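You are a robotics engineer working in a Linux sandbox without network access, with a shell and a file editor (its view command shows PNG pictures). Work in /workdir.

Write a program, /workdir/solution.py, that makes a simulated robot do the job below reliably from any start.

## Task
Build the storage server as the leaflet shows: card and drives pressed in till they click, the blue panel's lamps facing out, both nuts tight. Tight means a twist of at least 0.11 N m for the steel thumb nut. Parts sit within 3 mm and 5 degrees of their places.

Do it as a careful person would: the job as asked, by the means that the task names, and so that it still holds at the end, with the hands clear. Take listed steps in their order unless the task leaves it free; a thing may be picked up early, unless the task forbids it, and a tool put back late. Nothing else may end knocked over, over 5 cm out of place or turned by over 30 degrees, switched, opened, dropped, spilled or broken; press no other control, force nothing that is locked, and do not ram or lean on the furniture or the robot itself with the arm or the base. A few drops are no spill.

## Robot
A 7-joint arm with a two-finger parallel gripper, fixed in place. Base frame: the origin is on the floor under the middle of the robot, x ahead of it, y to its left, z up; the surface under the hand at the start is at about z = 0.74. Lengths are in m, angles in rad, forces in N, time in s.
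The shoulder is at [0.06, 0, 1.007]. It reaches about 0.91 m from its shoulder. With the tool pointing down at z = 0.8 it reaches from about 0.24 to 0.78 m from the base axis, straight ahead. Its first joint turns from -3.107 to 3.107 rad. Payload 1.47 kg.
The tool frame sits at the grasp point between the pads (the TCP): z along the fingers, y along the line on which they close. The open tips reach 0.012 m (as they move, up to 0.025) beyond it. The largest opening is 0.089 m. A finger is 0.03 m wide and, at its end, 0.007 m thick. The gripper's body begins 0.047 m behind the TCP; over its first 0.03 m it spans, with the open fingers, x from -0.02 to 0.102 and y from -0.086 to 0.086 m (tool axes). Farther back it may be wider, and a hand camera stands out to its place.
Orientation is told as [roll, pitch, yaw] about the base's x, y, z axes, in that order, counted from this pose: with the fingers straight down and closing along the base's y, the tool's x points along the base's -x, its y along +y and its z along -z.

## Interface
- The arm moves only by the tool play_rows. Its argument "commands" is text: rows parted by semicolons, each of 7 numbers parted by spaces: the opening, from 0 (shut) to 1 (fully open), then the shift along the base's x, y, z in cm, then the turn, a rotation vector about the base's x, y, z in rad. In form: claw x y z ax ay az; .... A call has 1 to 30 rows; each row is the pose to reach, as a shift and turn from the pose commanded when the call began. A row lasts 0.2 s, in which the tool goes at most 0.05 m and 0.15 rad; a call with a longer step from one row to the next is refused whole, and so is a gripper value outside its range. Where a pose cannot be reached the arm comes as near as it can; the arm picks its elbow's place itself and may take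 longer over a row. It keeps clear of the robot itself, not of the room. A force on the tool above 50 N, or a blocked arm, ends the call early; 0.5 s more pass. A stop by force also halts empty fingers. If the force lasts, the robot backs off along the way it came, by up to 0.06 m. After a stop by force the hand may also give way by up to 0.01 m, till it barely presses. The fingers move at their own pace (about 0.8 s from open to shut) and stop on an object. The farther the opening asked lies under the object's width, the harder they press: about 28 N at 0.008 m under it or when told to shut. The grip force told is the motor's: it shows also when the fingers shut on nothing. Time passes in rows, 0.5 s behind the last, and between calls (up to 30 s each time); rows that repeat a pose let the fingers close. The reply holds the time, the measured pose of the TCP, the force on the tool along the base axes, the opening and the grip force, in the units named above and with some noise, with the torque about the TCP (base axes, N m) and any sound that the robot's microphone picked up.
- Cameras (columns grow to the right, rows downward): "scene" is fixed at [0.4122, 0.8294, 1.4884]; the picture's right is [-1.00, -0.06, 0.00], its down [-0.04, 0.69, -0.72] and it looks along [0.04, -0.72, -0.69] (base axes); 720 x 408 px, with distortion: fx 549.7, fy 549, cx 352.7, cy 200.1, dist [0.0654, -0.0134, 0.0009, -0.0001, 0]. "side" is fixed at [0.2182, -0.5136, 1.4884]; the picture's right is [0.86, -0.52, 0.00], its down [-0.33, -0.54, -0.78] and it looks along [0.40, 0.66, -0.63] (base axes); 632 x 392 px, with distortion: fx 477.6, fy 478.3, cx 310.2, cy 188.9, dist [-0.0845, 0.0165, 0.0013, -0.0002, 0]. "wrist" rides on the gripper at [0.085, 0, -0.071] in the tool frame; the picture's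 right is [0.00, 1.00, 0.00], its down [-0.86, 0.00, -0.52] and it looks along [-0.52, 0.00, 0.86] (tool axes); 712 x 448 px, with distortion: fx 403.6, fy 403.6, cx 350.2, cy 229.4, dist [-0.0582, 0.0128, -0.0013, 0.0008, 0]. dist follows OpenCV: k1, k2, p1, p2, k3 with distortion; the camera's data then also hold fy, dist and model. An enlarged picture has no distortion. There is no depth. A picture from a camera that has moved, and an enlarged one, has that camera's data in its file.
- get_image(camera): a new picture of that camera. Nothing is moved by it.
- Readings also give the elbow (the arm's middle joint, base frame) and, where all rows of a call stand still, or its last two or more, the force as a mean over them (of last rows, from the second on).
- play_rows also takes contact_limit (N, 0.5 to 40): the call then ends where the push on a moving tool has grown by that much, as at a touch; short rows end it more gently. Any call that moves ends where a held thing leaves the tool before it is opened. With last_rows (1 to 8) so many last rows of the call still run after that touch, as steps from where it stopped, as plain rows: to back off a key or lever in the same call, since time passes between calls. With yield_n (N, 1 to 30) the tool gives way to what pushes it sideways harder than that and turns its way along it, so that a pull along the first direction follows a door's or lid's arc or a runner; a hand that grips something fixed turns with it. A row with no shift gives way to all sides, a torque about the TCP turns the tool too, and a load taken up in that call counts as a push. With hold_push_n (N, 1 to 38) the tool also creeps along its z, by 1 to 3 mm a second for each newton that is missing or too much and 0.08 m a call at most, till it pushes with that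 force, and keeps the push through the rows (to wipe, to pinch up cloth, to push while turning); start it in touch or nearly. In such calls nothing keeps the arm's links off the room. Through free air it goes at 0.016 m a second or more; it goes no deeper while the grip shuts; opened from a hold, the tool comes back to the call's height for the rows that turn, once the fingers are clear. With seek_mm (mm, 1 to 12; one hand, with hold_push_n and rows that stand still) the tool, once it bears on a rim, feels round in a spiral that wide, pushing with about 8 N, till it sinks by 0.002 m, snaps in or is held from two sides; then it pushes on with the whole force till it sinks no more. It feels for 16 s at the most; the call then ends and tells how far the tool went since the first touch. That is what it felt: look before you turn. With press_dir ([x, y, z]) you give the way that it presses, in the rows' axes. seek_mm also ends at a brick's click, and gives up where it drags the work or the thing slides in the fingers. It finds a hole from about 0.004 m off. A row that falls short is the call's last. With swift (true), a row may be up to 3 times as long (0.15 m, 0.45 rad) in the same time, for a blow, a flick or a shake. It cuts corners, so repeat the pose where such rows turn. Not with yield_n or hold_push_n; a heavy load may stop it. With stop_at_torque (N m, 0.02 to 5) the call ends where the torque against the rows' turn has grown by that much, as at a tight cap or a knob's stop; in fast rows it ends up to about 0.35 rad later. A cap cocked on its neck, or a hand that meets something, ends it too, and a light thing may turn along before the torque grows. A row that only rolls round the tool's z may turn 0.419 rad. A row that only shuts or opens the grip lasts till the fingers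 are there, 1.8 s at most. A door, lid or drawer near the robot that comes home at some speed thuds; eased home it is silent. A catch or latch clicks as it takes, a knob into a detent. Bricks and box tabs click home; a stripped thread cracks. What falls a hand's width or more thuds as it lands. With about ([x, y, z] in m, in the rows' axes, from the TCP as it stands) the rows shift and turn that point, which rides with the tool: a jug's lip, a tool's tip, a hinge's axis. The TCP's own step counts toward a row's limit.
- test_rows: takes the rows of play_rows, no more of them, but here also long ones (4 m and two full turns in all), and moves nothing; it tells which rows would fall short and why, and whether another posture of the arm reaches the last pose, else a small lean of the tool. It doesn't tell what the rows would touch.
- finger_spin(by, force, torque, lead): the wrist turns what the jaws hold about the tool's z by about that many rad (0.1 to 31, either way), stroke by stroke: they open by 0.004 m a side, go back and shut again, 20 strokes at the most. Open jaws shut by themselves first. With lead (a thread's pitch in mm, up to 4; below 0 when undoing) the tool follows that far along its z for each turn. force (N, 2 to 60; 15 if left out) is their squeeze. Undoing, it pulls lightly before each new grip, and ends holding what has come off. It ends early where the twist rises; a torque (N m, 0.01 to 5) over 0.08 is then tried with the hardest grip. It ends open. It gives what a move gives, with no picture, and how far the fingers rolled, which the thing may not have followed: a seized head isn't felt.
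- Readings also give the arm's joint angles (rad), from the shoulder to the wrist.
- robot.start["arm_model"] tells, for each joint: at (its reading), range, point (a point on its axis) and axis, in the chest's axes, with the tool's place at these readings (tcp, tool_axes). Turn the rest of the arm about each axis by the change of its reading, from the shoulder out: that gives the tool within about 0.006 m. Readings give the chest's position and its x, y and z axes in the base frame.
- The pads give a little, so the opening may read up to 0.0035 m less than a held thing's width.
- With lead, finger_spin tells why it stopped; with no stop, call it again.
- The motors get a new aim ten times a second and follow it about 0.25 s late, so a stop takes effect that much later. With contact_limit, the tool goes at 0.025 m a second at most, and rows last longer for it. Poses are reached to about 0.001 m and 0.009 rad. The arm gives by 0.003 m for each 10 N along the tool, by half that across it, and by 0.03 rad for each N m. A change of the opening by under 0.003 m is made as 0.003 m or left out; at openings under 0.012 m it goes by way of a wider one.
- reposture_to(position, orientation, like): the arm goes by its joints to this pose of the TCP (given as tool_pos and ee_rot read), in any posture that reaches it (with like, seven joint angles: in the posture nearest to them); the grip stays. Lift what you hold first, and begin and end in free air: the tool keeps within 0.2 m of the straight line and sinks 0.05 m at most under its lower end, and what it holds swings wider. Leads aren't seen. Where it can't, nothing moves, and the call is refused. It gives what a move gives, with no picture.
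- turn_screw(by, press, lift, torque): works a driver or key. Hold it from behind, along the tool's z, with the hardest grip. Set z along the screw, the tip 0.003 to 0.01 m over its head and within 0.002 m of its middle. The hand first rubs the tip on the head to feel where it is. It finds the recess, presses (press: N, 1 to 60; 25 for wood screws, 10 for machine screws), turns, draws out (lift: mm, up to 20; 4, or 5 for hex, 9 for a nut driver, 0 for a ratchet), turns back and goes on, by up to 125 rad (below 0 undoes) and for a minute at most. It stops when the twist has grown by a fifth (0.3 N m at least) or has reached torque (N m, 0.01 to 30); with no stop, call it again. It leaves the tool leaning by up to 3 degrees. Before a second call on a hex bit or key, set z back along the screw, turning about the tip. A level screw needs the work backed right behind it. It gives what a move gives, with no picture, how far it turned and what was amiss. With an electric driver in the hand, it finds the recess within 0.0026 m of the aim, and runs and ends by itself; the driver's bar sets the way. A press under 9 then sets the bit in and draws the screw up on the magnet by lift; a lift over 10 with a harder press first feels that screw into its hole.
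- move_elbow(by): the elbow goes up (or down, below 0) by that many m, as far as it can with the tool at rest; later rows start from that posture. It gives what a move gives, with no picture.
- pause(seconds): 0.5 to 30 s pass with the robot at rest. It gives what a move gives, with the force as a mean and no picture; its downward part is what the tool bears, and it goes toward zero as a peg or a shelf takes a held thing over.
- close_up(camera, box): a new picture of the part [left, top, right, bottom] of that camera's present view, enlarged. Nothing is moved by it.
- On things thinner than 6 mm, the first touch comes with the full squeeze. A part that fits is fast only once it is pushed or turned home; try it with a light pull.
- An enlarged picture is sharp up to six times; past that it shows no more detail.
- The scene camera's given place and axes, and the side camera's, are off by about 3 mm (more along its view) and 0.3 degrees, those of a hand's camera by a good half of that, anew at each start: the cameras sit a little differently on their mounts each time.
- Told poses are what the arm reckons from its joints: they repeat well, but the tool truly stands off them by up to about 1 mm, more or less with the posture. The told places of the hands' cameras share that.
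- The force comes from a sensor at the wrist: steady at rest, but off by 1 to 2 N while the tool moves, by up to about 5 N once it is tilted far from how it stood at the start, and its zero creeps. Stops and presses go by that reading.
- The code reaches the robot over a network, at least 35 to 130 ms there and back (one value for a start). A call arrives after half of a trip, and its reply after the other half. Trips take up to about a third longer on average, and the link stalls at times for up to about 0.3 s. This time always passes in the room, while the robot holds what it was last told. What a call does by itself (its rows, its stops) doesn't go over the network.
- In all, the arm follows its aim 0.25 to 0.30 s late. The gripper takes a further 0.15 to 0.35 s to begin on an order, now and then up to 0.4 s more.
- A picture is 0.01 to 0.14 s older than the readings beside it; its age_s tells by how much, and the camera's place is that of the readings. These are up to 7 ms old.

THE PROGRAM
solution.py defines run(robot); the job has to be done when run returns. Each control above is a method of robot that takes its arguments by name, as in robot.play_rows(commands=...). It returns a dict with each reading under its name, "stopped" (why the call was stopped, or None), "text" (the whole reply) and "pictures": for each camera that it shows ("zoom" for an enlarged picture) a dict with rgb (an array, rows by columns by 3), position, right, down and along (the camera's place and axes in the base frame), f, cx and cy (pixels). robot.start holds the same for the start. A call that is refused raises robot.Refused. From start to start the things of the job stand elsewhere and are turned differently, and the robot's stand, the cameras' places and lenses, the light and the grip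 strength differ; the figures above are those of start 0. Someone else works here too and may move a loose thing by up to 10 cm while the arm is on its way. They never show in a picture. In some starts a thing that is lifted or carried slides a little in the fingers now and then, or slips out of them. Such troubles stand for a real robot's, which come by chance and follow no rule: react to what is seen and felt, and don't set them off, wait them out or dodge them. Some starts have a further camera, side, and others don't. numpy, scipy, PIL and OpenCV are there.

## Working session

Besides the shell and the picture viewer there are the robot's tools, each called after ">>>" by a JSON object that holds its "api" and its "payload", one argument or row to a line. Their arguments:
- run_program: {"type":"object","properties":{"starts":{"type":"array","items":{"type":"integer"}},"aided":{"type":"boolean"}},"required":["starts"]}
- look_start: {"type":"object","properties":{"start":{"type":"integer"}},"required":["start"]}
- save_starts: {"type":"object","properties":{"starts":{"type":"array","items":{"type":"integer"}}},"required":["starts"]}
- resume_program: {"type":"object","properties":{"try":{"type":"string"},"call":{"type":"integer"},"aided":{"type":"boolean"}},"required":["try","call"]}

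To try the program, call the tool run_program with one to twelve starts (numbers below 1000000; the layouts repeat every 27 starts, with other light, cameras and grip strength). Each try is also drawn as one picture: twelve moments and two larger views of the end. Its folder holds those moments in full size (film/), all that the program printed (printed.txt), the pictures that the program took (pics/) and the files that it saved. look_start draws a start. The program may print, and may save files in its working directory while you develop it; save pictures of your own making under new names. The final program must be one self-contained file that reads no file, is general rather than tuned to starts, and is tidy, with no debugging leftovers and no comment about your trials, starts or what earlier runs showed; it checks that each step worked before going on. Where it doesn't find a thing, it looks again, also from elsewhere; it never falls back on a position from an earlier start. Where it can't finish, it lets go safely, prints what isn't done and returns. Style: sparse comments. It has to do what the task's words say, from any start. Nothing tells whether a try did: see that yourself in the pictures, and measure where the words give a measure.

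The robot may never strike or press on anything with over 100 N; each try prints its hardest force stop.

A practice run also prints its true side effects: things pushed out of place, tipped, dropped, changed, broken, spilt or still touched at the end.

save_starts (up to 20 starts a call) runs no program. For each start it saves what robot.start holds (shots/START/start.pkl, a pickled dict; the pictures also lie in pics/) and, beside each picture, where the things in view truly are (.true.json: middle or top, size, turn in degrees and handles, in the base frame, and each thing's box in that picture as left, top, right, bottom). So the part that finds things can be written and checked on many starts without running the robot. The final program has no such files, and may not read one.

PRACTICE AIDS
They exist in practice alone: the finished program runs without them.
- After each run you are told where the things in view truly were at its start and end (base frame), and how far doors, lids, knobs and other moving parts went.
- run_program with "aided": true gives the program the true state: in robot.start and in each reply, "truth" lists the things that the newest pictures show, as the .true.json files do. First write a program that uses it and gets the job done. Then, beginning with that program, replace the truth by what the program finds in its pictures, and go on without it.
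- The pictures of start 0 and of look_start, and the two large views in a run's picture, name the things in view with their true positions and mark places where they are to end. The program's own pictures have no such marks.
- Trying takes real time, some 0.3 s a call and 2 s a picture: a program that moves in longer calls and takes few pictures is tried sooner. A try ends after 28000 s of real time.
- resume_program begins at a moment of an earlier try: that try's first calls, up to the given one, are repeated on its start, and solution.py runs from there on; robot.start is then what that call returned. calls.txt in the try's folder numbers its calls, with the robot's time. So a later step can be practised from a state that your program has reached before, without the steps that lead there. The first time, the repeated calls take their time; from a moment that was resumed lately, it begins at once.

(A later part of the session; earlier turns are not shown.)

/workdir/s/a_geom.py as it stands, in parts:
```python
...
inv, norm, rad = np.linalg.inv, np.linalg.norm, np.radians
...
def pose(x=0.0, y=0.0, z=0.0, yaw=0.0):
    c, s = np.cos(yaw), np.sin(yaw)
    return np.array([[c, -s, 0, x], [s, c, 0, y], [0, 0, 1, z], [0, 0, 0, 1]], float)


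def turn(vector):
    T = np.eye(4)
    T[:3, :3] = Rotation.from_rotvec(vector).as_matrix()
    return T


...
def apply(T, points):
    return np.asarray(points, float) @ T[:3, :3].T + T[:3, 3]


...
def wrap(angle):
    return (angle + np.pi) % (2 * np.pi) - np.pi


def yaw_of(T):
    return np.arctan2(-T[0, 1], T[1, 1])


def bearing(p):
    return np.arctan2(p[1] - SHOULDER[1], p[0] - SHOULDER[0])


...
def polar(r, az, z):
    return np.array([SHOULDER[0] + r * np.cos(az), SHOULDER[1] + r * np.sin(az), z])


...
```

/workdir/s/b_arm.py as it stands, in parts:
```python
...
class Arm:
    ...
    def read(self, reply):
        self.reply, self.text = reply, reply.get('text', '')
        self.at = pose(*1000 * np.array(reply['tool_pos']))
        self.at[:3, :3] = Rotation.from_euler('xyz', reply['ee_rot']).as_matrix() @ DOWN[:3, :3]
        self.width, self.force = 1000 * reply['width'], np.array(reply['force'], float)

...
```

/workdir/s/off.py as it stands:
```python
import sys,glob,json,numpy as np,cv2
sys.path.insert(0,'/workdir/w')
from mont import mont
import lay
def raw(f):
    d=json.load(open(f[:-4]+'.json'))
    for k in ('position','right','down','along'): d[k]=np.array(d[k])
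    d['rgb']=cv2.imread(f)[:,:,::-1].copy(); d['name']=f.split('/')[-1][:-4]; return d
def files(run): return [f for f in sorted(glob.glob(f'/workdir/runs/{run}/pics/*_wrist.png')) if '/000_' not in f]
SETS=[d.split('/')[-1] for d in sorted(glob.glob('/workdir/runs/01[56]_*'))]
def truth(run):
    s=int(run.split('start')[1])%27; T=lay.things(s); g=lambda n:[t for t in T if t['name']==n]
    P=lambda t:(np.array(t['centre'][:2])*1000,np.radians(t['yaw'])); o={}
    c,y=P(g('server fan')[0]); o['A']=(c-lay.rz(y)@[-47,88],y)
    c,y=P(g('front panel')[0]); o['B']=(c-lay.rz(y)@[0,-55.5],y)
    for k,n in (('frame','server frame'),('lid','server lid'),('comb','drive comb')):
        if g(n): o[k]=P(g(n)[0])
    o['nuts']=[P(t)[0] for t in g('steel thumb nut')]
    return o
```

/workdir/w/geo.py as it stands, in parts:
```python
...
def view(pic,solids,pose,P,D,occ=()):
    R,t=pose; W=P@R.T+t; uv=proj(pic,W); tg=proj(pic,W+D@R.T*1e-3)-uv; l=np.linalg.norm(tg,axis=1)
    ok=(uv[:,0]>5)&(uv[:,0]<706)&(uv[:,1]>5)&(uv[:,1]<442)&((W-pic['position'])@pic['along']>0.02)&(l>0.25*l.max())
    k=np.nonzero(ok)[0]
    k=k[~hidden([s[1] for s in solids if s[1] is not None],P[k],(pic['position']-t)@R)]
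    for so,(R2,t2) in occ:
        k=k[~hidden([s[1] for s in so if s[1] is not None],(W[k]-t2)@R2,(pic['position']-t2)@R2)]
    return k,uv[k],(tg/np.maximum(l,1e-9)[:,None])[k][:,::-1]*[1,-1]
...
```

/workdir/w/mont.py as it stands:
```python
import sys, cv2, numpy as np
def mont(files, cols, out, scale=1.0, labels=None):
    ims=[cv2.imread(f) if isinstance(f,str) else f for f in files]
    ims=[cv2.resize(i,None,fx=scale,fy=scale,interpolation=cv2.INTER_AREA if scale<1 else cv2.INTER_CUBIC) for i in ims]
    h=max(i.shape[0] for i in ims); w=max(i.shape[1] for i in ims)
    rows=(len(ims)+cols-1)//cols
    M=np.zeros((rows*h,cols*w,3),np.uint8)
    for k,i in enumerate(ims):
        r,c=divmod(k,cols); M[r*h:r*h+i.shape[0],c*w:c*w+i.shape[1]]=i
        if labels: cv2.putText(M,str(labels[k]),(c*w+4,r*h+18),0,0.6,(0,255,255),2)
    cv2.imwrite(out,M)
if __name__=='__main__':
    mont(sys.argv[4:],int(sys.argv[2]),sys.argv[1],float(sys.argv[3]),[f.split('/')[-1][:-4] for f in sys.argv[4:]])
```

View /workdir/s/m1.png

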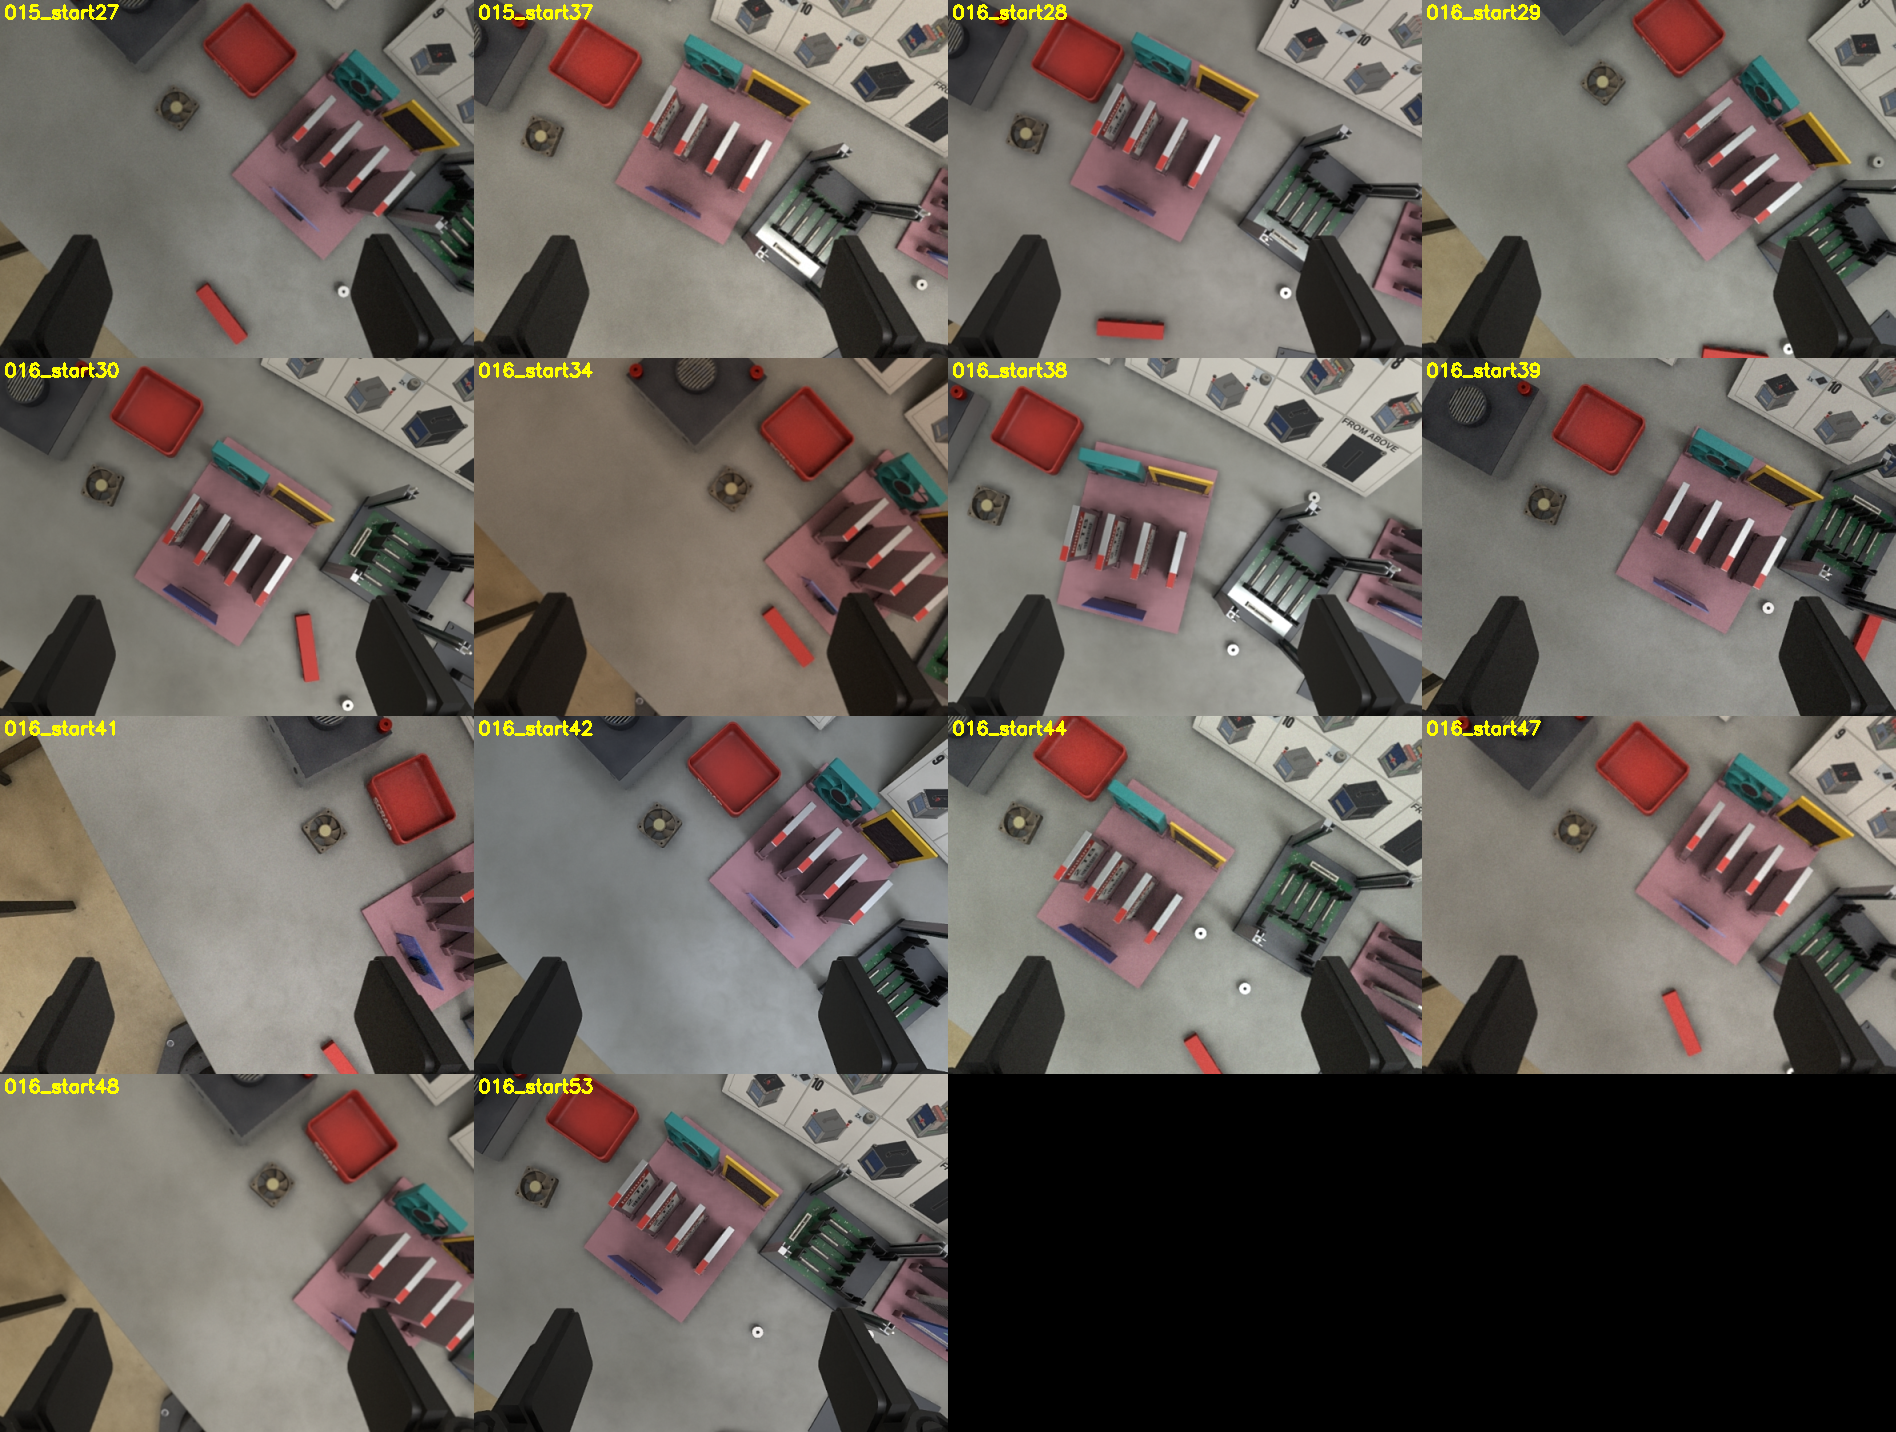

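```bash
cd /workdir/s; cat > c_shapes.py <<'E'

# ---------------------------------------------------------------- shapes of the things

class Shape:
    """Blocks (x0, x1, y0, y1, z0, z1, with a chamfer's width and height) and drawn outlines."""

    def __init__(self, blocks, outlines=(), step=3.0):
        self.boxes = np.array([np.sort(np.reshape(b[:6], (3, 2)), 1).T for b in blocks], float)
        self.size = np.abs(self.boxes).max((0, 1))
        edges = [(a, b) for loop in outlines for a, b in zip(loop, np.roll(loop, -1, 0))]
        for block, ((x0, y0, z0), (x1, y1, z1)) in zip(blocks, self.boxes):
            levels = [(0, z0), (0, z1 - block[7]), (block[6], z1)] if len(block) > 6 else [(0, z0), (0, z1)]
            rings = [np.array([(x0 + i, y0 + i, z), (x1 - i, y0 + i, z), (x1 - i, y1 - i, z), (x0 + i, y1 - i, z)])
                     for i, z in levels]
            edges += [(a, b) for ring in rings for a, b in zip(ring, np.roll(ring, -1, 0))]
            edges += list(zip(*rings[:2]))
        points, along = [], []
        for a, b in edges:
            n = max(1, round(norm(b - a) / step))
            points += [a + (b - a) * (k + 0.5) / n for k in range(n)]
            along += [(b - a) / norm(b - a)] * n
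        self.points, self.along = np.array(points), np.array(along)
        self.cores = self.boxes + np.array([[0.06, 0.06, 0.06], [-0.06, -0.06, -0.06]])
        self.cores[:, 1, 2] -= [block[7] if len(block) > 6 else 0 for block in blocks]

    def hides(self, points, eye):
        way = eye - points
        way[np.abs(way) < 1e-9] = 1e-9
        hidden = np.zeros(len(points), bool)
        for low, high in self.cores:
            a, b = (low - points) / way, (high - points) / way
            hidden |= np.maximum(np.minimum(a, b).max(1), 0) < np.minimum(np.maximum(a, b).min(1), 1)
        return hidden


def circle(x, y, z, r, n=16):
    a = np.arange(n) * 2 * np.pi / n
    return np.c_[x + r * np.cos(a), y + r * np.sin(a), np.full(n, z)]


def oblong(x, y0, y1, z):
    return np.array([(-x, y0, z), (x, y0, z), (x, y1, z), (-x, y1, z)], float)


def slab(length, thickness, top, bottom=0):
    return -length / 2, length / 2, -thickness / 2, thickness / 2, bottom, top


BAYS = (-36, -12, 12, 36)
STUDS = ((-60, -78), (60, 78))
POST_TOP, STUD_TOP, FLOOR = 124.3, 135, 12


def frame_shape():
    def guides(half, gap, top):
        for s in (-1, 1):
            yield s * half, s * (half + 3), -gap - 3, gap + 3, FLOOR, top, 0.95, 2.1
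            for t in (-1, 1):
                yield s * (half - 5), s * (half + 1.8), t * gap, t * (gap + 3), FLOOR, top, 0.95, 2.1

    blocks = [(*slab(134, 170, FLOOR), 0.6, 0.6), (-23.15, 23.15, -64.25, -55.95, FLOOR, 22.4)]
    for sx, sy in itertools.product((-1, 1), repeat=2):
        x, y, rest = 60 * sx, 78 * sy, (FLOOR, POST_TOP, 0.95, 2.1)
        blocks.append((x - 5, x + 5, y - 5, y + 5, *rest))
        for s in (-1, 1):
            blocks.append((x + 1.92 * s, x + 5 * s, y - 4 * sy, y - 10.5 * sy, *rest))
            blocks.append((x - 4 * sx, x - 10.5 * sx, y + 1.92 * s, y + 5 * s, *rest))
    for x in BAYS:
        blocks += [(x - 4.75, x + 4.75, -41.45, 29.45, FLOOR, 15.75), (x - 1.3, x + 1.3, -34, 2, 15.75, 20.7)]
        blocks += [(x + b[2], x + b[3], b[0] - 6, b[1] - 6, *b[4:]) for b in guides(35.45, 5.1, 52.4)]
    for y, gap, top in ((47.1, 7.9, 42.4), (66.1, 1.87, 57.5)):
        blocks += [(b[0], b[1], b[2] + y, b[3] + y, *b[4:]) for b in guides(40.5, gap, top)]
    blocks += [(x - 2.3, x + 2.3, y - 2.3, y + 2.3, POST_TOP, STUD_TOP) for x, y in STUDS]
    return Shape(blocks, [oblong(21.15, -61.85, -58.35, 22.4), oblong(53.1, -66.8, 43.2, FLOOR + 0.1)])


def nut_shape():
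    shape = Shape([slab(12, 12, 13.5)], [circle(0, 0, 14, 2.8, 12), circle(0, 0, 14, 8.3, 28), circle(0, 0, 0, 8.8, 28)])
    shape.points, shape.along = shape.points[:68], shape.along[:68]
    shape.boxes, shape.size = np.array([[(-9, -9, 0), (9, 9, 14)]], float), np.array([9, 9, 14.0])
    return shape


SHAPES = {
    'frame': frame_shape(),
    'drive rack': Shape([slab(189, 254, 7.5)]),
    'panel rack': Shape([slab(169, 145, 7.5)]),
    'fan': Shape([slab(80, 15, 80)]),
    'screen': Shape([slab(80, 3, 96)]),
    'card': Shape([slab(84, 1.6, 58, 8.5)]),
    'drive': Shape([(*slab(70, 9.5, 100), 0.3, 0.3)]),
    'front panel': Shape([slab(109, 3, 111)]),
    'vented panel': Shape([slab(109, 3, 111)]),
    'side panel': Shape([slab(145, 3, 111)]),
    'comb': Shape([slab(100, 22, 15, 9.5)] + [(a, b, -11, 11, 0, 9.5) for a, b in
                                              ((-50, -41.5), (-30.5, -17.5), (-6.5, 6.5), (17.5, 30.5), (41.5, 50))]),
    'lid': Shape([slab(170, 134, 3), slab(89.2, 13.6, 27.5, 20), (-44.6, -32.6, -6.8, 6.8, 3, 20), (32.6, 44.6, -6.8, 6.8, 3, 20)],
                 [circle(y, -x, 3, 3.3, 8) for x, y in STUDS]),
    'nut': nut_shape(),
}


class Thing:
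    """A thing on the bench, or one that stands in a holder: local is its pose in there."""

    def __init__(self, kind, local, holder=None):
        self.kind, self.shape, self.parts, self.holder = kind, SHAPES[kind], [], None
        self.attach(holder, local)

    def attach(self, holder, local):
        if self.holder:
            self.holder.parts.remove(self)
        self.holder, self.local = holder, local
        if holder:
            holder.parts.append(self)

    @property
    def T(self):
        return self.holder.T @ self.local if self.holder else self.local

    @T.setter
    def T(self, T):
        self.local = inv(self.holder.T) @ T if self.holder else T

    def family(self):
        return [self] + self.parts


def make(kind, T):
    thing = Thing(kind, T)
    if kind == 'drive rack':
        stock = [('fan', -47, 88, 0), ('screen', 47, 88, 0), ('card', 0, -102, 0)]
        stock += [('drive', x, -12, np.pi / 2) for x in (66, 22, -22, -66)]
    elif kind == 'panel rack':
        stock = [(k, 0, 37 * i - 55.5, 0) for i, k in enumerate(('front panel', 'vented panel', 'side panel', 'side panel'))]
    else:
        stock = []
    for part, x, y, yaw in stock:
        Thing(part, pose(x, y, 8, yaw), thing)
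    return thing

E
cat > d_vision.py <<'E'

# ---------------------------------------------------------------- pictures

CAMERA = np.array([[0, -0.856, -0.517, 85], [1, 0, 0, 0], [0, -0.517, 0.856, -70.5], [0, 0, 0, 1]])


def fingertip(opening):
    """How far the fingers reach past the TCP."""
    return np.sqrt(55 ** 2 - (opening / 2 - 9) ** 2) - 29.3


def hand_blocks(opening, top=-130):
    w, tip = opening / 2, fingertip(opening)
    blocks = [(-42, 42, -55, 55, top, -72), (-20, 20, -w - 1, w + 1, top, -17 if opening < 30 else -35)]
    for s in (-1, 1):
        blocks += [(-15, 15, s * w, s * (w + 7), top, tip), (-15, 15, s * w, s * (w + 13), top, tip - 19),
                   (-19, 19, s * w, s * (w + 24), top, tip - 36), (-20, 20, s * w, s * (w + 42), top, tip - 50)]
    return blocks


def twist(v):
    return pose(*v[:3]) @ turn(v[3:])


class View:
    """An undistorted picture from the hand camera."""

    def __init__(self, picture, opening):
        f, fy = picture['f'], picture.get('fy', picture['f'])
        self.f, self.centre = f, np.array([picture['cx'], picture['cy']])
        lens = [np.array([[f, 0, self.centre[0]], [0, g, self.centre[1]], [0, 0, 1]]) for g in (fy, f)]
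        self.rgb = cv2.undistort(picture['rgb'], lens[0], np.array(picture.get('dist', np.zeros(5)), float), None, lens[1])
        self.tone = cv2.GaussianBlur(np.sqrt(self.rgb.astype(np.float32) + 4) * 16, (0, 0), 0.6)
        u, _, v = np.linalg.svd(np.c_[picture['right'], picture['down'], picture['along']])
        self.told = pose(*1000 * np.array(picture['position']))
        self.told[:3, :3] = u @ v
        self.T, self.opening = self.told, opening
        self.clear = np.zeros(self.rgb.shape[:2], np.uint8)
        self.clear[4:-4, 4:-4] = 1
        for b in hand_blocks(opening, -62)[1:]:
            corners = apply(inv(CAMERA), list(itertools.product(np.add(b[:2], (-3, 3)), np.sort(b[2:4]) + (-3, 3), (b[4], b[5] + 3))))
            cv2.fillConvexPoly(self.clear, cv2.convexHull(self.pixel(corners).astype(np.int32)), 0)
        self.colours = None

    def pixel(self, points):
        return self.centre + self.f * points[..., :2] / np.maximum(points[..., 2:], 1e-3)

    def project(self, points):
        return self.pixel(apply(inv(self.T), points))

    def shows(self, uv):
        u, v = np.round(np.clip(uv, 0, np.array(self.clear.shape[::-1]) - 1)).astype(int).T
        return self.clear[v, u] > 0

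    def sample(self, image, uv):
        uv = uv.astype(np.float32)
        return cv2.remap(image, uv[..., 0], uv[..., 1], cv2.INTER_LINEAR, borderMode=cv2.BORDER_REPLICATE)

    def colour(self):
        """Per pixel: redness, blueness and lightness as logarithms, the bench's grey being zero."""
        if self.colours is None:
            r, g, b = np.log(cv2.GaussianBlur(self.rgb.astype(np.float32), (0, 0), 0.8) + 8).transpose(2, 0, 1)
            c = np.dstack([r - g, b - g, (r + g + b) / 3])
            some = c[::4, ::4][self.clear[::4, ::4] > 0]
            grey = np.median(some, 0)
            for width in (3, 2, 1.5, 1, 1, 1):
                grey = some[(np.abs(some - grey) < width * np.array([0.04, 0.04, 0.25])).all(1)].mean(0)
            self.colours = c - grey
        return self.colours


def edge_points(view, things, others):
    """Points on the edges of the things that the view shows, and the edges' normals in the picture."""
    points = np.concatenate([apply(t.T, t.shape.points) for t in things])
    along = np.concatenate([t.shape.along @ t.T[:3, :3].T for t in things])
    uv = view.project(points)
    tangent = view.project(points + along) - uv
    length = norm(tangent, axis=1)
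    keep = np.flatnonzero(view.shows(uv) & (length * norm(points - view.T[:3, 3], axis=1) > 0.25 * view.f))
    for t in list(things) + list(others):
        local = inv(t.T)
        keep = keep[~t.shape.hides(apply(local, points[keep]), apply(local, view.T[:3, 3]))]
    return points[keep], tangent[keep][:, ::-1] * (1, -1) / length[keep, None]


def contrast(view, uv, normal, span):
    """The contrast across each edge point, for offsets of up to span pixels."""
    offsets = np.arange(-span - 1, span + 1.01, 0.5)
    line = uv[:, None] + normal[:, None] * offsets[:, None]
    tangent = normal[:, None, ::-1] * (1, -1)
    tone = sum(view.sample(view.tone, line + k * tangent) for k in (-2, -1, 0, 1, 2)) / 5
    return offsets[1:-1], norm(tone[:, 2:] - tone[:, :-2], axis=2) / np.sqrt(3)


def nearest_edges(view, uv, normal, span):
    offsets, g = contrast(view, uv, normal, span)
    inner = g[:, 1:-1]
    merit = ((inner >= g[:, :-2]) & (inner > g[:, 2:]) & (inner > 1.2)) * inner / (inner + 4)
    k = (merit * np.exp(-0.5 * (offsets[1:-1] / (0.6 * span)) ** 2)).argmax(1)
    row = np.arange(len(uv))
    a, b, c = g[row, k], g[row, k + 1], g[row, k + 2]
    offset = offsets[k + 1] + np.clip(0.25 * (a - c) / np.minimum(a - 2 * b + c, -1e-6), -0.25, 0.25)
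    return offset, merit[row, k]


def slopes(camera, f, T, points, normal):
    """Pixels along the normals per twist of the thing at T (six columns) and of the camera (six more)."""
    p = apply(inv(camera), points)
    g = f / p[:, 2:] * np.c_[normal, -(normal * p[:, :2]).sum(1) / p[:, 2]]
    local = g @ camera[:3, :3].T @ T[:3, :3]
    return np.c_[local, np.cross(apply(inv(T), points), local), -g, -np.cross(p, g)]


def robust_step(J, offset, weight, spread, moved=0.0):
    """Least squares that discounts stray edges; spread is how far each unknown may be from its first guess."""
    step, stiffness = np.zeros(J.shape[1]), 3 / np.square(spread)
    for _ in range(8):
        error = offset - J @ step
        w = weight / (1 + (error / max(0.4, np.median(np.abs(error[weight > 0])))) ** 2)
        step = np.linalg.solve(J.T @ (J * w[:, None]) + np.diag(stiffness), J.T @ (w * offset) - stiffness * moved)
    return step


ON_BENCH = (20, 20, 0.01, 1e-5, 1e-5, 0.2)


def fit(view, thing, others, shift=8.0, swing=0.07, spread=ON_BENCH, whole=True):
    """Moves the thing's pose onto its edges in the view; returns how well they match, from 0 to 1."""
    things = thing.family() if whole else [thing]
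    others = [t for t in others if t not in things]
    points, normal = edge_points(view, things, others)
    if len(points) < 20:
        return 0.0
    if shift:
        some = slice(None, None, 1 + len(points) // 500)
        J = slopes(view.T, view.f, thing.T, points[some], normal[some])[:, [0, 1, 5]]
        pitch = 1.0 / np.percentile(np.abs(J), 80, axis=0)
        axes = [np.linspace(-s, s, 2 * min(int(np.ceil(s / p)), 12) + 1) for s, p in zip((shift, shift, swing), pitch)]
        trials = np.stack(np.meshgrid(*axes), -1).reshape(-1, 3).astype(np.float32)
        span = int(min(60, np.ceil((np.abs(J) @ (shift, shift, swing)).max()) + 2))
        _, g = contrast(view, view.project(points[some]), normal[some], span)
        g = cv2.GaussianBlur(g / (g + 5), (0, 1), 1.2)
        g -= 0.7 * cv2.blur(g, (13, 1))
        column = np.clip(2 * (J.astype(np.float32) @ trials.T + span + 0.75), 0, g.shape[1] - 1).astype(np.int16)
        x, y, yaw = trials[np.take_along_axis(g, column, 1).sum(0).argmax()]
        thing.T = thing.T @ pose(x, y, 0, yaw)
    moved = np.zeros(6)
    for span in (3, 2.5, 2, 2):
        points, normal = edge_points(view, things, others)
        if len(points) < 20:
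            return 0.0
        offset, weight = nearest_edges(view, view.project(points), normal, span)
        if np.count_nonzero(weight) < 10:
            return 0.0
        J = slopes(view.T, view.f, thing.T, points, normal)[:, :6]
        step = robust_step(J, offset, weight, spread, moved)
        thing.T, moved = thing.T @ twist(step), moved + step
    return float(np.mean(weight * np.exp(-0.5 * ((offset - J @ step) / 0.7) ** 2)))

E
cat >> off.py <<'E'
def lib(*names):
    g={'__name__':'sol'}
    for n in names: exec(compile(open('/workdir/s/'+n+'.py').read(),n,'exec'),g)
    return g
def overlay(g,view,things,others=(),scale=1.3,im=None,col=(0,0,255)):
    if im is None: im=cv2.resize((255*((view.rgb[:,:,::-1]*(0.6+0.4*view.clear[...,None]))/255.)**0.7).astype(np.uint8),None,fx=scale,fy=scale,interpolation=cv2.INTER_CUBIC)
    P,n=g['edge_points'](view,things,[t for t in others if t not in things])
    for u,v in (view.project(P)+.5)*scale-.5: cv2.circle(im,(int(u*8),int(v*8)),5,col,-1,cv2.LINE_AA,3)
    return im
E
cat > t1.py <<'E'
from off import *
import time
G=lib('a_geom','c_shapes','d_vision'); globals().update({k:v for k,v in G.items() if k[0]!='_'})
S={}; ims=[]
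for r in SETS:
    V=[View(raw(f),89) for f in files(r)[:5]]; tr=truth(r)
    W=[make(k,pose(*tr[n][0],740,tr[n][1]+(np.pi/2 if k=='lid' else 0))) for k,n in (('drive rack','A'),('panel rack','B'),('frame','frame'),('lid','lid'),('comb','comb'))]+[make('nut',pose(*p,740)) for p in tr['nuts']]
    allt=[t for w in W for t in w.family()]; o=r
    for w in W:
        v=max(V,key=lambda v:len(edge_points(v,w.family(),[t for t in allt if t not in w.family()])[0])/len(w.shape.points)*0+v.shows(v.project(apply(w.T,w.shape.points))).mean()-norm(v.T[:2,3]-w.T[:2,3])/2000)
        T0=w.T; t=time.time(); s=fit(v,w,allt,8,0.07 if w.kind!='nut' else 0); d=w.T[:2,3]-T0[:2,3]
        o+=' %s %.2f(%.0f,%.0f)'%(w.kind[:3],s,*d)
        pr={'drive rack':[('pink',(70,-90,8)),('pink',(-70,-90,8)),('teal',(-47,88,88)),('white',(22,0,108))],'panel rack':[('pink',(70,-66,8)),('pink',(-70,-66,8))],'frame':[('base',(61,0,12)),('base',(-61,0,12)),('base',(0,80,12))],'lid':[('lid',(50,40,3)),('lid',(-50,-40,3)),('handle',(0,0,27))],'comb':[('red',(0,0,15))],'nut':[('nut',(5.5,0,14)),('hole',(0,0,14))]}[w.kind]
        for n,p in pr: S.setdefault(n,[]).append(v.sample(v.colour(),v.project(apply(w.T,[[p]])))[0,0])
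        if r==SETS[1] and w.kind!='nut': ims.append(overlay(G,v,w.family(),allt,0.9))
    print(o)
np.set_printoptions(precision=2,suppress=True)
for n,v in S.items(): print(n,*np.percentile(v,[3,25,50,75,97],axis=0).T)
mont(ims,3,'m1.png')
E
time python3 t1.py
```

```text
015_start27 dri 0.56(1,3) pan 0.53(2,2) fra 0.46(1,2) lid 0.59(1,2) com 0.66(0,2) nut 0.78(2,2) nut 0.63(0,2)
015_start37 dri 0.53(4,2) pan 0.53(3,-1) fra 0.48(3,0) lid 0.60(1,-2) com 0.67(2,-1) nut 0.63(3,-2) nut 0.64(3,-1)
016_start28 dri 0.49(-0,-1) pan 0.60(-1,-1) fra 0.46(1,-1) lid 0.65(1,1) com 0.65(0,2) nut 0.69(-2,1) nut 0.67(0,1)
016_start29 dri 0.55(-1,-0) pan 0.53(-0,1) fra 0.55(-1,1) lid 0.63(-1,-0) com 0.65(-1,-1) nut 0.63(-1,0) nut 0.61(-0,1)
016_start30 dri 0.60(0,-3) pan 0.60(-1,-3) fra 0.51(-1,-3) lid 0.60(-3,-2) com 0.67(-1,-3) nut 0.69(-2,-1) nut 0.67(-1,-2)
016_start34 dri 0.52(2,1) pan 0.54(3,1) fra 0.47(2,0) lid 0.56(2,0) com 0.55(2,2) nut 0.60(3,1) nut 0.61(2,1)
016_start38 dri 0.51(-1,-0) pan 0.62(-0,0) fra 0.51(-0,0) lid 0.59(0,-1) com 0.62(0,0) nut 0.56(-2,-2) nut 0.65(-0,-1)
016_start39 dri 0.61(0,-2) pan 0.60(-1,-1) fra 0.49(-0,-0) lid 0.66(-2,-0) com 0.74(-1,-0) nut 0.67(-1,-0) nut 0.64(-1,-1)
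016_start41 dri 0.58(-1,0) pan 0.69(-2,1) fra 0.52(-1,1) lid 0.64(-2,2) com 0.63(-1,-0) nut 0.70(-2,2) nut 0.49(-2,3)
016_start42 dri 0.60(-2,1) pan 0.69(0,3) fra 0.59(-1,2) lid 0.75(1,3) com 0.60(-3,2) nut 0.73(-0,3) nut 0.75(-1,2)
016_start44 dri 0.60(-0,-2) pan 0.66(-0,-0) fra 0.47(-0,-1) lid 0.62(-0,0) com 0.70(-0,-1) nut 0.69(-0,-1) nut 0.65(-1,-2)
016_start47 dri 0.53(-1,2) pan 0.50(1,1) fra 0.49(0,2) lid 0.62(0,2) com 0.72(-1,2) nut 0.57(0,2) nut 0.67(0,2)
016_start48 dri 0.46(0,2) pan 0.49(2,2) fra 0.43(0,2) lid 0.59(2,2) com 0.58(1,1) nut 0.65(1,1) nut 0.60(2,2)
016_start53 dri 0.36(2,1) pan 0.53(3,-1) fra 0.48(1,-1) lid 0.55(0,-0) com 0.63(2,-1) nut 0.67(2,-2) nut 0.71(2,1)
pink [0.03 0.27 0.27 0.28 0.29] [0.1  0.1  0.11 0.11 0.32] [-0.21 -0.08 -0.03  0.02  0.12]
teal [-0.77 -0.76 -0.75 -0.74 -0.68] [0.04 0.04 0.04 0.05 0.05] [-0.25 -0.23 -0.22 -0.19 -0.15]
white [-0.02 -0.02 -0.01 -0.01 -0.01] [0.04 0.05 0.05 0.06 0.07] [0.14 0.24 0.39 0.48 0.56]
base [-0.04 -0.03 -0.03 -0.02 -0.01] [0.07 0.08 0.09 0.09 0.1 ] [-0.7  -0.59 -0.56 -0.41 -0.26]
lid [-0.03 -0.03 -0.03 -0.02 -0.01] [0.07 0.08 0.08 0.09 0.1 ] [-0.5  -0.42 -0.37 -0.31 -0.26]
handle [-0.02 -0.01 -0.01 -0.01 -0.  ] [0.05 0.06 0.06 0.06 0.07] [-0.68 -0.55 -0.5  -0.46 -0.4 ]
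red [0.9  0.93 0.95 0.97 1.  ] [-0.05 -0.03 -0.02 -0.01 -0.  ] [-0.43 -0.38 -0.34 -0.31 -0.25]
nut [-0.03 -0.01 -0.    0.    0.01] [-0.    0.02  0.03  0.05  0.06] [0.13 0.38 0.47 0.52 0.6 ]
hole [-0.02 -0.01  0.    0.01  0.03] [-0.04 -0.    0.02  0.03  0.06] [-1.04 -0.82 -0.55 -0.44 -0.28]
real	0m19.156s
user	0m25.203s
sys	0m0.444s
```

View /workdir/s/m1.png

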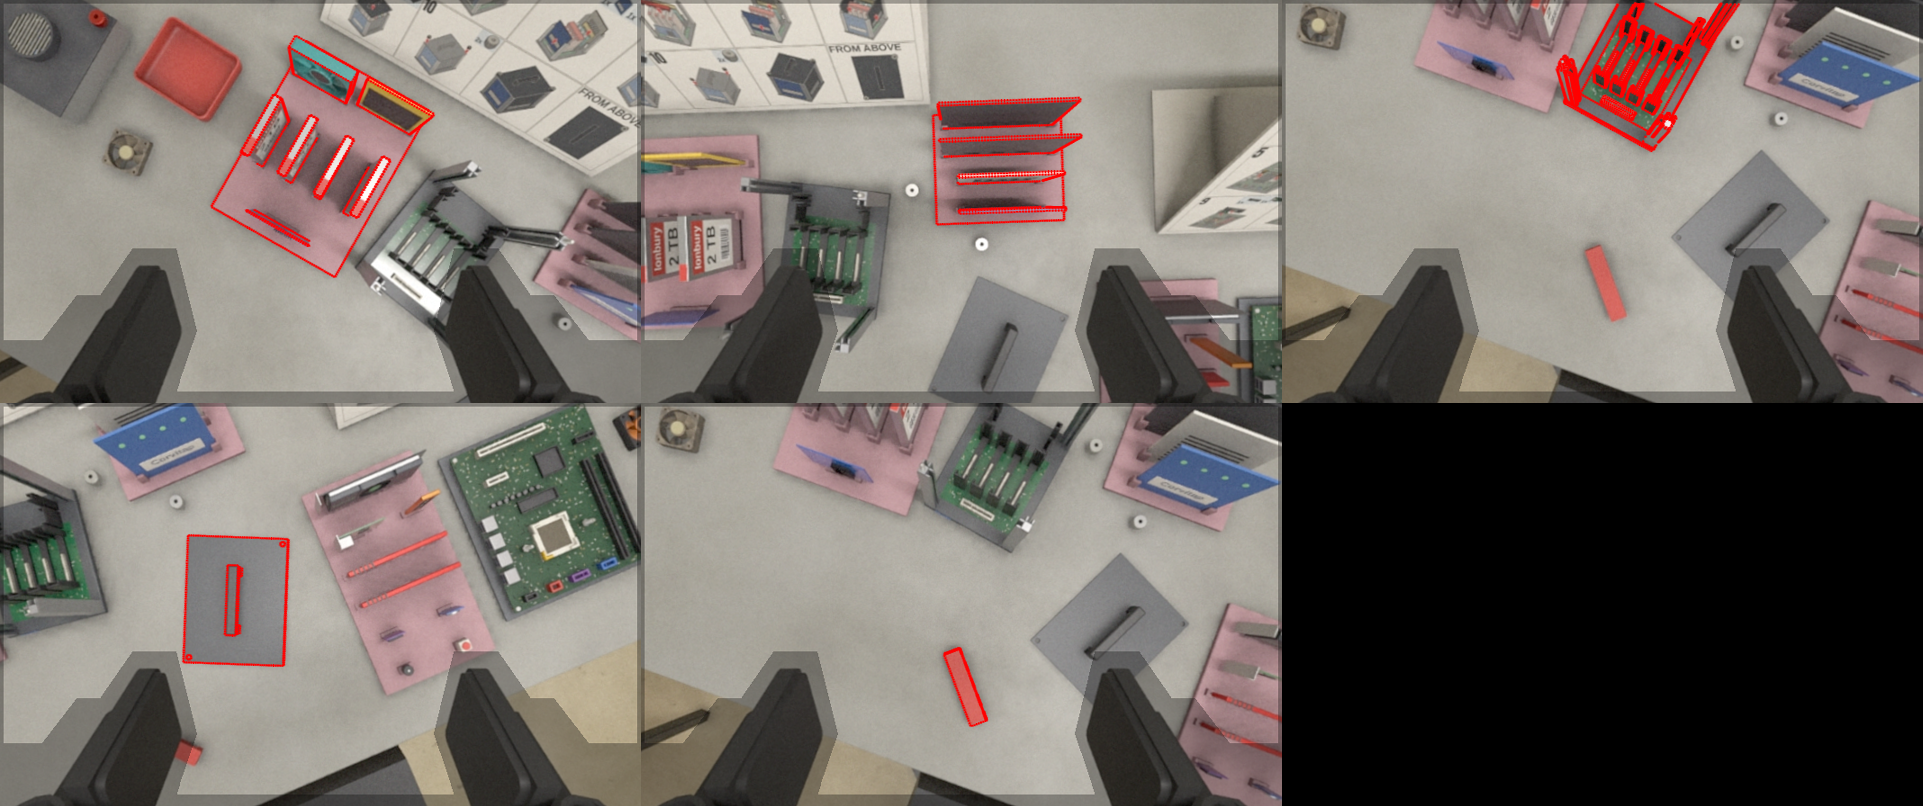

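```bash
cd /workdir/s; cat > e_search.py <<'E'

# ---------------------------------------------------------------- finding things

def like(colour, red, blue, width):
    return np.exp(-((colour[..., 0] - red) / width[0]) ** 2 - ((colour[..., 1] - blue) / width[1]) ** 2)


def ramp(value, low, high):
    return np.clip((value - low) / (high - low), 0, 1)


def pink(c):
    return like(c, 0.29, 0.11, (0.15, 0.1))


def slate(c):
    return like(c, -0.03, 0.085, (0.07, 0.06)) * ramp(c[..., 2], -0.05, -0.2)


def dark(c):
    return np.maximum(slate(c), np.maximum(ramp(c[..., 2], -0.45, -0.7) * (c[..., 0] < 0.12), c[..., 0] < -0.15))


def red(c):
    return ramp(c[..., 0], 0.5, 0.8) * (c[..., 1] > -0.25)


def bare(c):
    return (np.abs(c[..., 0]) < 0.08) & (np.abs(c[..., 1] + 0.015) < 0.065) & (np.abs(c[..., 2] + 0.1) < 0.42)


PAINT = {'drive rack': (pink, 8), 'panel rack': (pink, 8), 'frame': (dark, 12), 'lid': (slate, 3), 'comb': (red, 15)}


def grid(centre, half, cell):
    steps = np.arange(-half, half + 0.1, cell)
    return np.dstack(np.meshgrid(centre[0] + steps, centre[1] + steps))


def from_above(view, xy, z):
    """The view's colours on a level grid, and where it shows that grid."""
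    uv = view.project(np.dstack([xy, np.full(xy.shape[:2], z)]))
    return view.sample(view.colour(), uv), view.shows(uv.reshape(-1, 2)).reshape(xy.shape[:2])


def best_view(views, thing):
    points = np.concatenate([apply(t.T, t.shape.points[::5]) for t in thing.family()])
    return max(views, key=lambda v: v.shows(v.project(points)).mean() - norm(v.T[:2, 3] - thing.T[:2, 3]) / 2000)


def oblong_candidates(kind, views, centre, half, bench, count=3):
    """Poses at which an oblong of the kind's size and colour stands out."""
    (test, height), size, cell = PAINT[kind], SHAPES[kind].size, 3.0
    xy = grid(centre, half, cell)
    layers = [from_above(view, xy, bench + height) for view in views]
    paint = (sum(test(c) * seen for c, seen in layers) / np.maximum(sum(seen for _, seen in layers), 1)).astype(np.float32)
    best, yaws = np.full(paint.shape, -1.0), np.zeros(paint.shape)
    reach = int(norm(size[:2] + 14) / cell) + 1
    around = grid((0, 0), reach * cell, cell)
    for yaw in rad(np.arange(0, 180, 4)):
        depth = (size[:2] - np.abs(around @ pose(yaw=yaw)[:2, :2])).min(2)
        inside = ramp(depth, -1.5, 1.5) * np.where(depth < 14, 1, 0.3)
        outside = ramp(depth, 1.5, -1.5) * (depth > -12)
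        kernel = (inside / inside.sum() - outside / outside.sum()).astype(np.float32)
        score = cv2.filter2D(paint, -1, kernel, borderType=cv2.BORDER_CONSTANT)
        yaws[score > best], best = yaw, np.maximum(best, score)
    for _ in range(count):
        i = np.unravel_index(best.argmax(), best.shape)
        if best[i] < 0.15:
            break
        yield pose(*xy[i], bench, yaws[i]), best[i]
        best[norm(xy - xy[i], axis=2) < 60] = -1


def find_oblong(thing, views, others, centre, half, bench):
    """Puts the thing where it fits best; returns how sure that is."""
    flips = {'panel rack': (0, 1, 2, 3), 'drive rack': (0, 2), 'frame': (0, 2)}.get(thing.kind, (0,))
    found = [(0.0, thing.T)]
    for T, merit in oblong_candidates(thing.kind, views, centre, half, bench):
        if any(t.holder is None and t is not thing and norm(t.T[:2, 3] - T[:2, 3]) < 25 for t in others):
            continue
        for flip in flips:
            thing.T = T @ pose(yaw=flip * np.pi / 2)
            match = fit(best_view(views, thing), thing, others, 11, 0.09)
            found.append((match * min(1, merit / 0.5), thing.T))
    found.sort(key=lambda entry: -entry[0])
    DEBUG(thing.kind, [round(float(f[0]), 2) for f in found[:4]])
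    match, thing.T = found[0]
    return match


def nut_candidates(views, others, centre, half, bench):
    """Places where a dark hole shows in a pale ring on the bare bench, the likeliest first."""
    xy, around = grid(centre, half, 1.25), grid((0, 0), 10, 1.25)
    r, sector = norm(around, axis=2), (np.arctan2(around[..., 1], around[..., 0]) * 3 / np.pi).round() % 6
    found = []
    for view in views:
        colour, seen = from_above(view, xy, bench + 14)
        mean = lambda image, mask: cv2.filter2D(np.ascontiguousarray(image, np.float32), -1, (mask / mask.sum()).astype(np.float32))
        ring = np.min([mean(colour[..., 2], (r > 4.5) & (r < 7) & (sector == k)) for k in range(6)], 0)
        score = (ring - mean(colour[..., 2], r < 1.9)) * (ring > -0.35) * seen
        score *= mean(np.abs(colour[..., :2]).max(2), r < 7) < 0.12
        peaks = np.argwhere((score == cv2.dilate(score, np.ones((9, 9)))) & (score > 0.2))
        for i in sorted(map(tuple, peaks), key=lambda i: -score[i])[:12]:
            nut = Thing('nut', pose(*xy[i], bench))
            if any(t.holder is None and (np.abs(apply(inv(t.T), nut.T[:3, 3])[:2]) < t.shape.size[:2] + 5).all() for t in others):
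                continue
            near = circle(*xy[i], bench, 22, 24)
            shown = view.shows(view.project(near))
            for t in others:
                shown &= ~t.shape.hides(apply(inv(t.T), near), apply(inv(t.T), view.T[:3, 3]))
            clear = (bare(view.sample(view.colour(), view.project(near)[None])[0]) | ~shown).mean()
            found.append((fit(view, nut, others, 2, 0) * clear * min(1, score[i] / 0.45), nut.T))
    places = []
    for merit, T in sorted(found, key=lambda entry: -entry[0]):
        if merit > 0.3 and all(norm(T[:2, 3] - Q[:2, 3]) > 14 for _, Q in places):
            places.append((merit, T))
    return places

E
cat > t2.py <<'E'
from off import *
import time
G=lib('a_geom','c_shapes','d_vision','e_search'); log=[]; G['DEBUG']=lambda *a:log.append(a); globals().update({k:v for k,v in G.items() if k[0]!='_'})
for r in (sys.argv[1:] or SETS):
    V=[View(raw(f),89) for f in files(r)[:5]]; tr=truth(r); c=polar(560,bearing(V[2].T[:3,3]),740); W=[]; o=r[4:]; t=time.time()
    for k,n in (('drive rack','A'),('panel rack','B'),('lid','lid'),('frame','frame'),('comb','comb')):
        w=make(k,pose()); log.clear(); s=find_oblong(w,V,W,c,560,740); W+=w.family()
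        dy=np.degrees(wrap(yaw_of(w.T)-tr[n][1]-(np.pi/2 if k=='lid' else 0))); dy=(dy+90)%180-90 if k in('lid','comb') else dy
        e=norm(w.T[:2,3]-tr[n][0]); o+=' %s%s%s'%(k[:3],log[0][1][:3],'' if e<6 and abs(dy)<2.5 else ' BAD(%.0f,%.0f)'%(e,dy))
    t1=time.time()-t
    o+=' nuts '+' '.join('%.2f%s'%(m,'*' if min(norm(T[:2,3]-p) for p in tr['nuts'])<7 else '') for m,T in nut_candidates(V,W,c,560,740))
    print(o,'t %.1f %.1f'%(t1,time.time()-t-t1))
E
time python3 t2.py
```

```text
start27 dri[0.55, 0.28, 0.22] pan[0.53, 0.38, 0.2] lid[0.59, 0.17, 0.15] fra[0.46, 0.34, 0.04] com[0.66, 0.35, 0.19] nuts 0.78* 0.63* t 9.2 7.0
start37 dri[0.53, 0.28, 0.13] pan[0.44, 0.32, 0.22] lid[0.6, 0.19, 0.19] fra[0.48, 0.33, 0.17] com[0.67, 0.43, 0.21] nuts 0.64* 0.63* 0.35 t 9.1 7.1
start28 dri[0.49, 0.27, 0.18] pan[0.53, 0.39, 0.22] lid[0.65, 0.17, 0.16] fra[0.46, 0.32, 0.17] com[0.65, 0.28, 0.13] nuts 0.69* 0.67* 0.32 t 9.1 6.9
start29 dri[0.55, 0.29, 0.19] pan[0.53, 0.38, 0.2] lid[0.63, 0.17, 0.15] fra[0.55, 0.41, 0.17] com[0.65, 0.43, 0.3] nuts 0.63* 0.61* 0.35 0.32 t 9.3 7.0
start30 dri[0.6, 0.35, 0.2] pan[0.51, 0.34, 0.23] lid[0.61, 0.2, 0.18] fra[0.51, 0.33, 0.19] com[0.68, 0.35, 0.2] nuts 0.70* 0.67* t 9.3 7.3
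start34 dri[0.52, 0.3, 0.21] pan[0.49, 0.31, 0.23] lid[0.56, 0.16, 0.05] fra[0.47, 0.32, 0.06] com[0.56, 0.32, 0.15] nuts 0.63* 0.61* t 9.1 6.9
start38 dri[0.51, 0.29, 0.19] pan[0.5, 0.4, 0.21] lid[0.59, 0.19, 0.17] fra[0.51, 0.3, 0.17] com[0.62, 0.45, 0.22] nuts 0.68* 0.62* 0.34 0.32 t 10.0 6.8
start39 dri[0.61, 0.33, 0.23] pan[0.6, 0.44, 0.25] lid[0.66, 0.2, 0.19] fra[0.49, 0.37, 0.17] com[0.74, 0.4, 0.26] nuts 0.67* 0.64* t 9.3 6.9
start41 dri[0.58, 0.33, 0.19] pan[0.67, 0.51, 0.22] lid[0.64, 0.22, 0.09] fra[0.52, 0.31, 0.12] com[0.63, 0.39, 0.22] nuts 0.71* 0.49* 0.30 t 9.2 7.3
start42 dri[0.6, 0.31, 0.25] pan[0.69, 0.56, 0.23] lid[0.75, 0.17, 0.15] fra[0.59, 0.42, 0.04] com[0.6, 0.46, 0.21] nuts 0.76* 0.73* 0.34 0.30 t 9.5 6.7
start44 dri[0.6, 0.34, 0.19] pan[0.58, 0.47, 0.23] lid[0.62, 0.19, 0.16] fra[0.47, 0.32, 0.23] com[0.7, 0.49, 0.34] nuts 0.69* 0.65* 0.32 0.31 t 9.3 7.0
start47 dri[0.53, 0.29, 0.19] pan[0.5, 0.39, 0.25] lid[0.62, 0.19, 0.18] fra[0.49, 0.38, 0.16] com[0.72, 0.36, 0.21] nuts 0.67* 0.61* t 9.4 6.9
start48 dri[0.46, 0.27, 0.18] pan[0.25, 0.25, 0.24] BAD(395,90) lid[0.59, 0.21, 0.18] fra[0.43, 0.27, 0.06] com[0.58, 0.33, 0.13] nuts 0.65* 0.60* t 9.7 6.9
start53 dri[0.41, 0.23, 0.12] pan[0.41, 0.34, 0.2] lid[0.55, 0.2, 0.15] fra[0.48, 0.33, 0.2] com[0.61, 0.54, 0.27] nuts 0.71* 0.68* 0.33 0.32 t 10.8 7.9
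real	3m53.183s
user	4m12.691s
sys	0m10.900s
```

```bash
cd /workdir/s; python3 - <<'E'
s=open('e_search.py').read()
s=s.replace("""    paint = (sum(test(c) * seen for c, seen in layers) / np.maximum(sum(seen for _, seen in layers), 1)).astype(np.float32)
""","""    marks = [test(c) * seen for c, seen in layers]
    paint = np.max(marks, 0) if test is pink else sum(marks) / np.maximum(sum(seen for _, seen in layers), 1)
    paint = paint.astype(np.float32)
""")
s=s.replace("""            match = fit(best_view(views, thing), thing, others, 11, 0.09)
            found.append((match * min(1, merit / 0.5), thing.T))
""","""            view = best_view(views, thing)
            match = fit(view, thing, others, 11, 0.09) * min(1, merit / full)
            for part in thing.parts:
                if part.kind == 'front panel':
                    face = apply(part.T, [[(x, 0, z) for x in range(-45, 46, 10) for z in (70, 85, 105)]])
                    match *= 0.6 + 0.4 * min(1, 2 * (view.sample(view.colour(), view.project(face))[..., 1] > 0.2).mean())
            found.append((match, thing.T))
""")
s=s.replace("    found = [(0.0, thing.T)]\n","    full = {'comb': 0.8, 'lid': 0.6}.get(thing.kind, 0.4)\n    found = [(0.0, thing.T)]\n")
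s=s.replace("bench, count=3)","bench, count=4)")
open('e_search.py','w').write(s)
E
(python3 t2.py 016_start48 016_start53 016_start44 016_start38 & python3 t2.py 016_start42 016_start41 015_start37 016_start34; wait)
```

```text
start42 dri[0.6, 0.31, 0.29] pan[0.69, 0.34, 0.17] lid[0.75, 0.21, 0.14] fra[0.59, 0.42, 0.15] com[0.6, 0.29, 0.15] nuts 0.76* 0.73* 0.34 0.30 t 13.4 8.2
start41 dri[0.58, 0.33, 0.28] pan[0.69, 0.32, 0.16] lid[0.64, 0.18, 0.14] fra[0.52, 0.31, 0.12] com[0.63, 0.27, 0.14] nuts 0.71* 0.49* 0.30 t 15.3 8.9
start37 dri[0.53, 0.28, 0.13] pan[0.53, 0.23, 0.15] lid[0.6, 0.19, 0.16] fra[0.48, 0.33, 0.21] com[0.67, 0.27, 0.19] nuts 0.64* 0.63* 0.35 t 15.4 8.0
start34 dri[0.52, 0.3, 0.25] pan[0.54, 0.21, 0.14] lid[0.56, 0.14, 0.13] fra[0.47, 0.32, 0.07] com[0.56, 0.22, 0.1] nuts 0.63* 0.61* t 14.3 7.8
start48 dri[0.46, 0.27, 0.22] pan[0.49, 0.2, 0.15] lid[0.59, 0.21, 0.17] fra[0.43, 0.27, 0.07] com[0.58, 0.23, 0.12] nuts 0.65* 0.60* t 15.3 9.4
start53 dri[0.41, 0.23, 0.19] pan[0.53, 0.26, 0.14] lid[0.55, 0.25, 0.17] fra[0.48, 0.33, 0.22] com[0.61, 0.36, 0.23] nuts 0.71* 0.68* 0.33 0.32 t 15.2 9.3
start44 dri[0.6, 0.34, 0.24] pan[0.66, 0.32, 0.15] lid[0.62, 0.24, 0.16] fra[0.47, 0.32, 0.23] com[0.7, 0.34, 0.26] nuts 0.69* 0.65* 0.32 0.31 t 14.1 8.9
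start38 dri[0.51, 0.29, 0.19] pan[0.62, 0.3, 0.14] lid[0.59, 0.2, 0.16] fra[0.51, 0.3, 0.22] com[0.62, 0.28, 0.22] nuts 0.68* 0.62* 0.34 0.32 t 14.7 8.0
```

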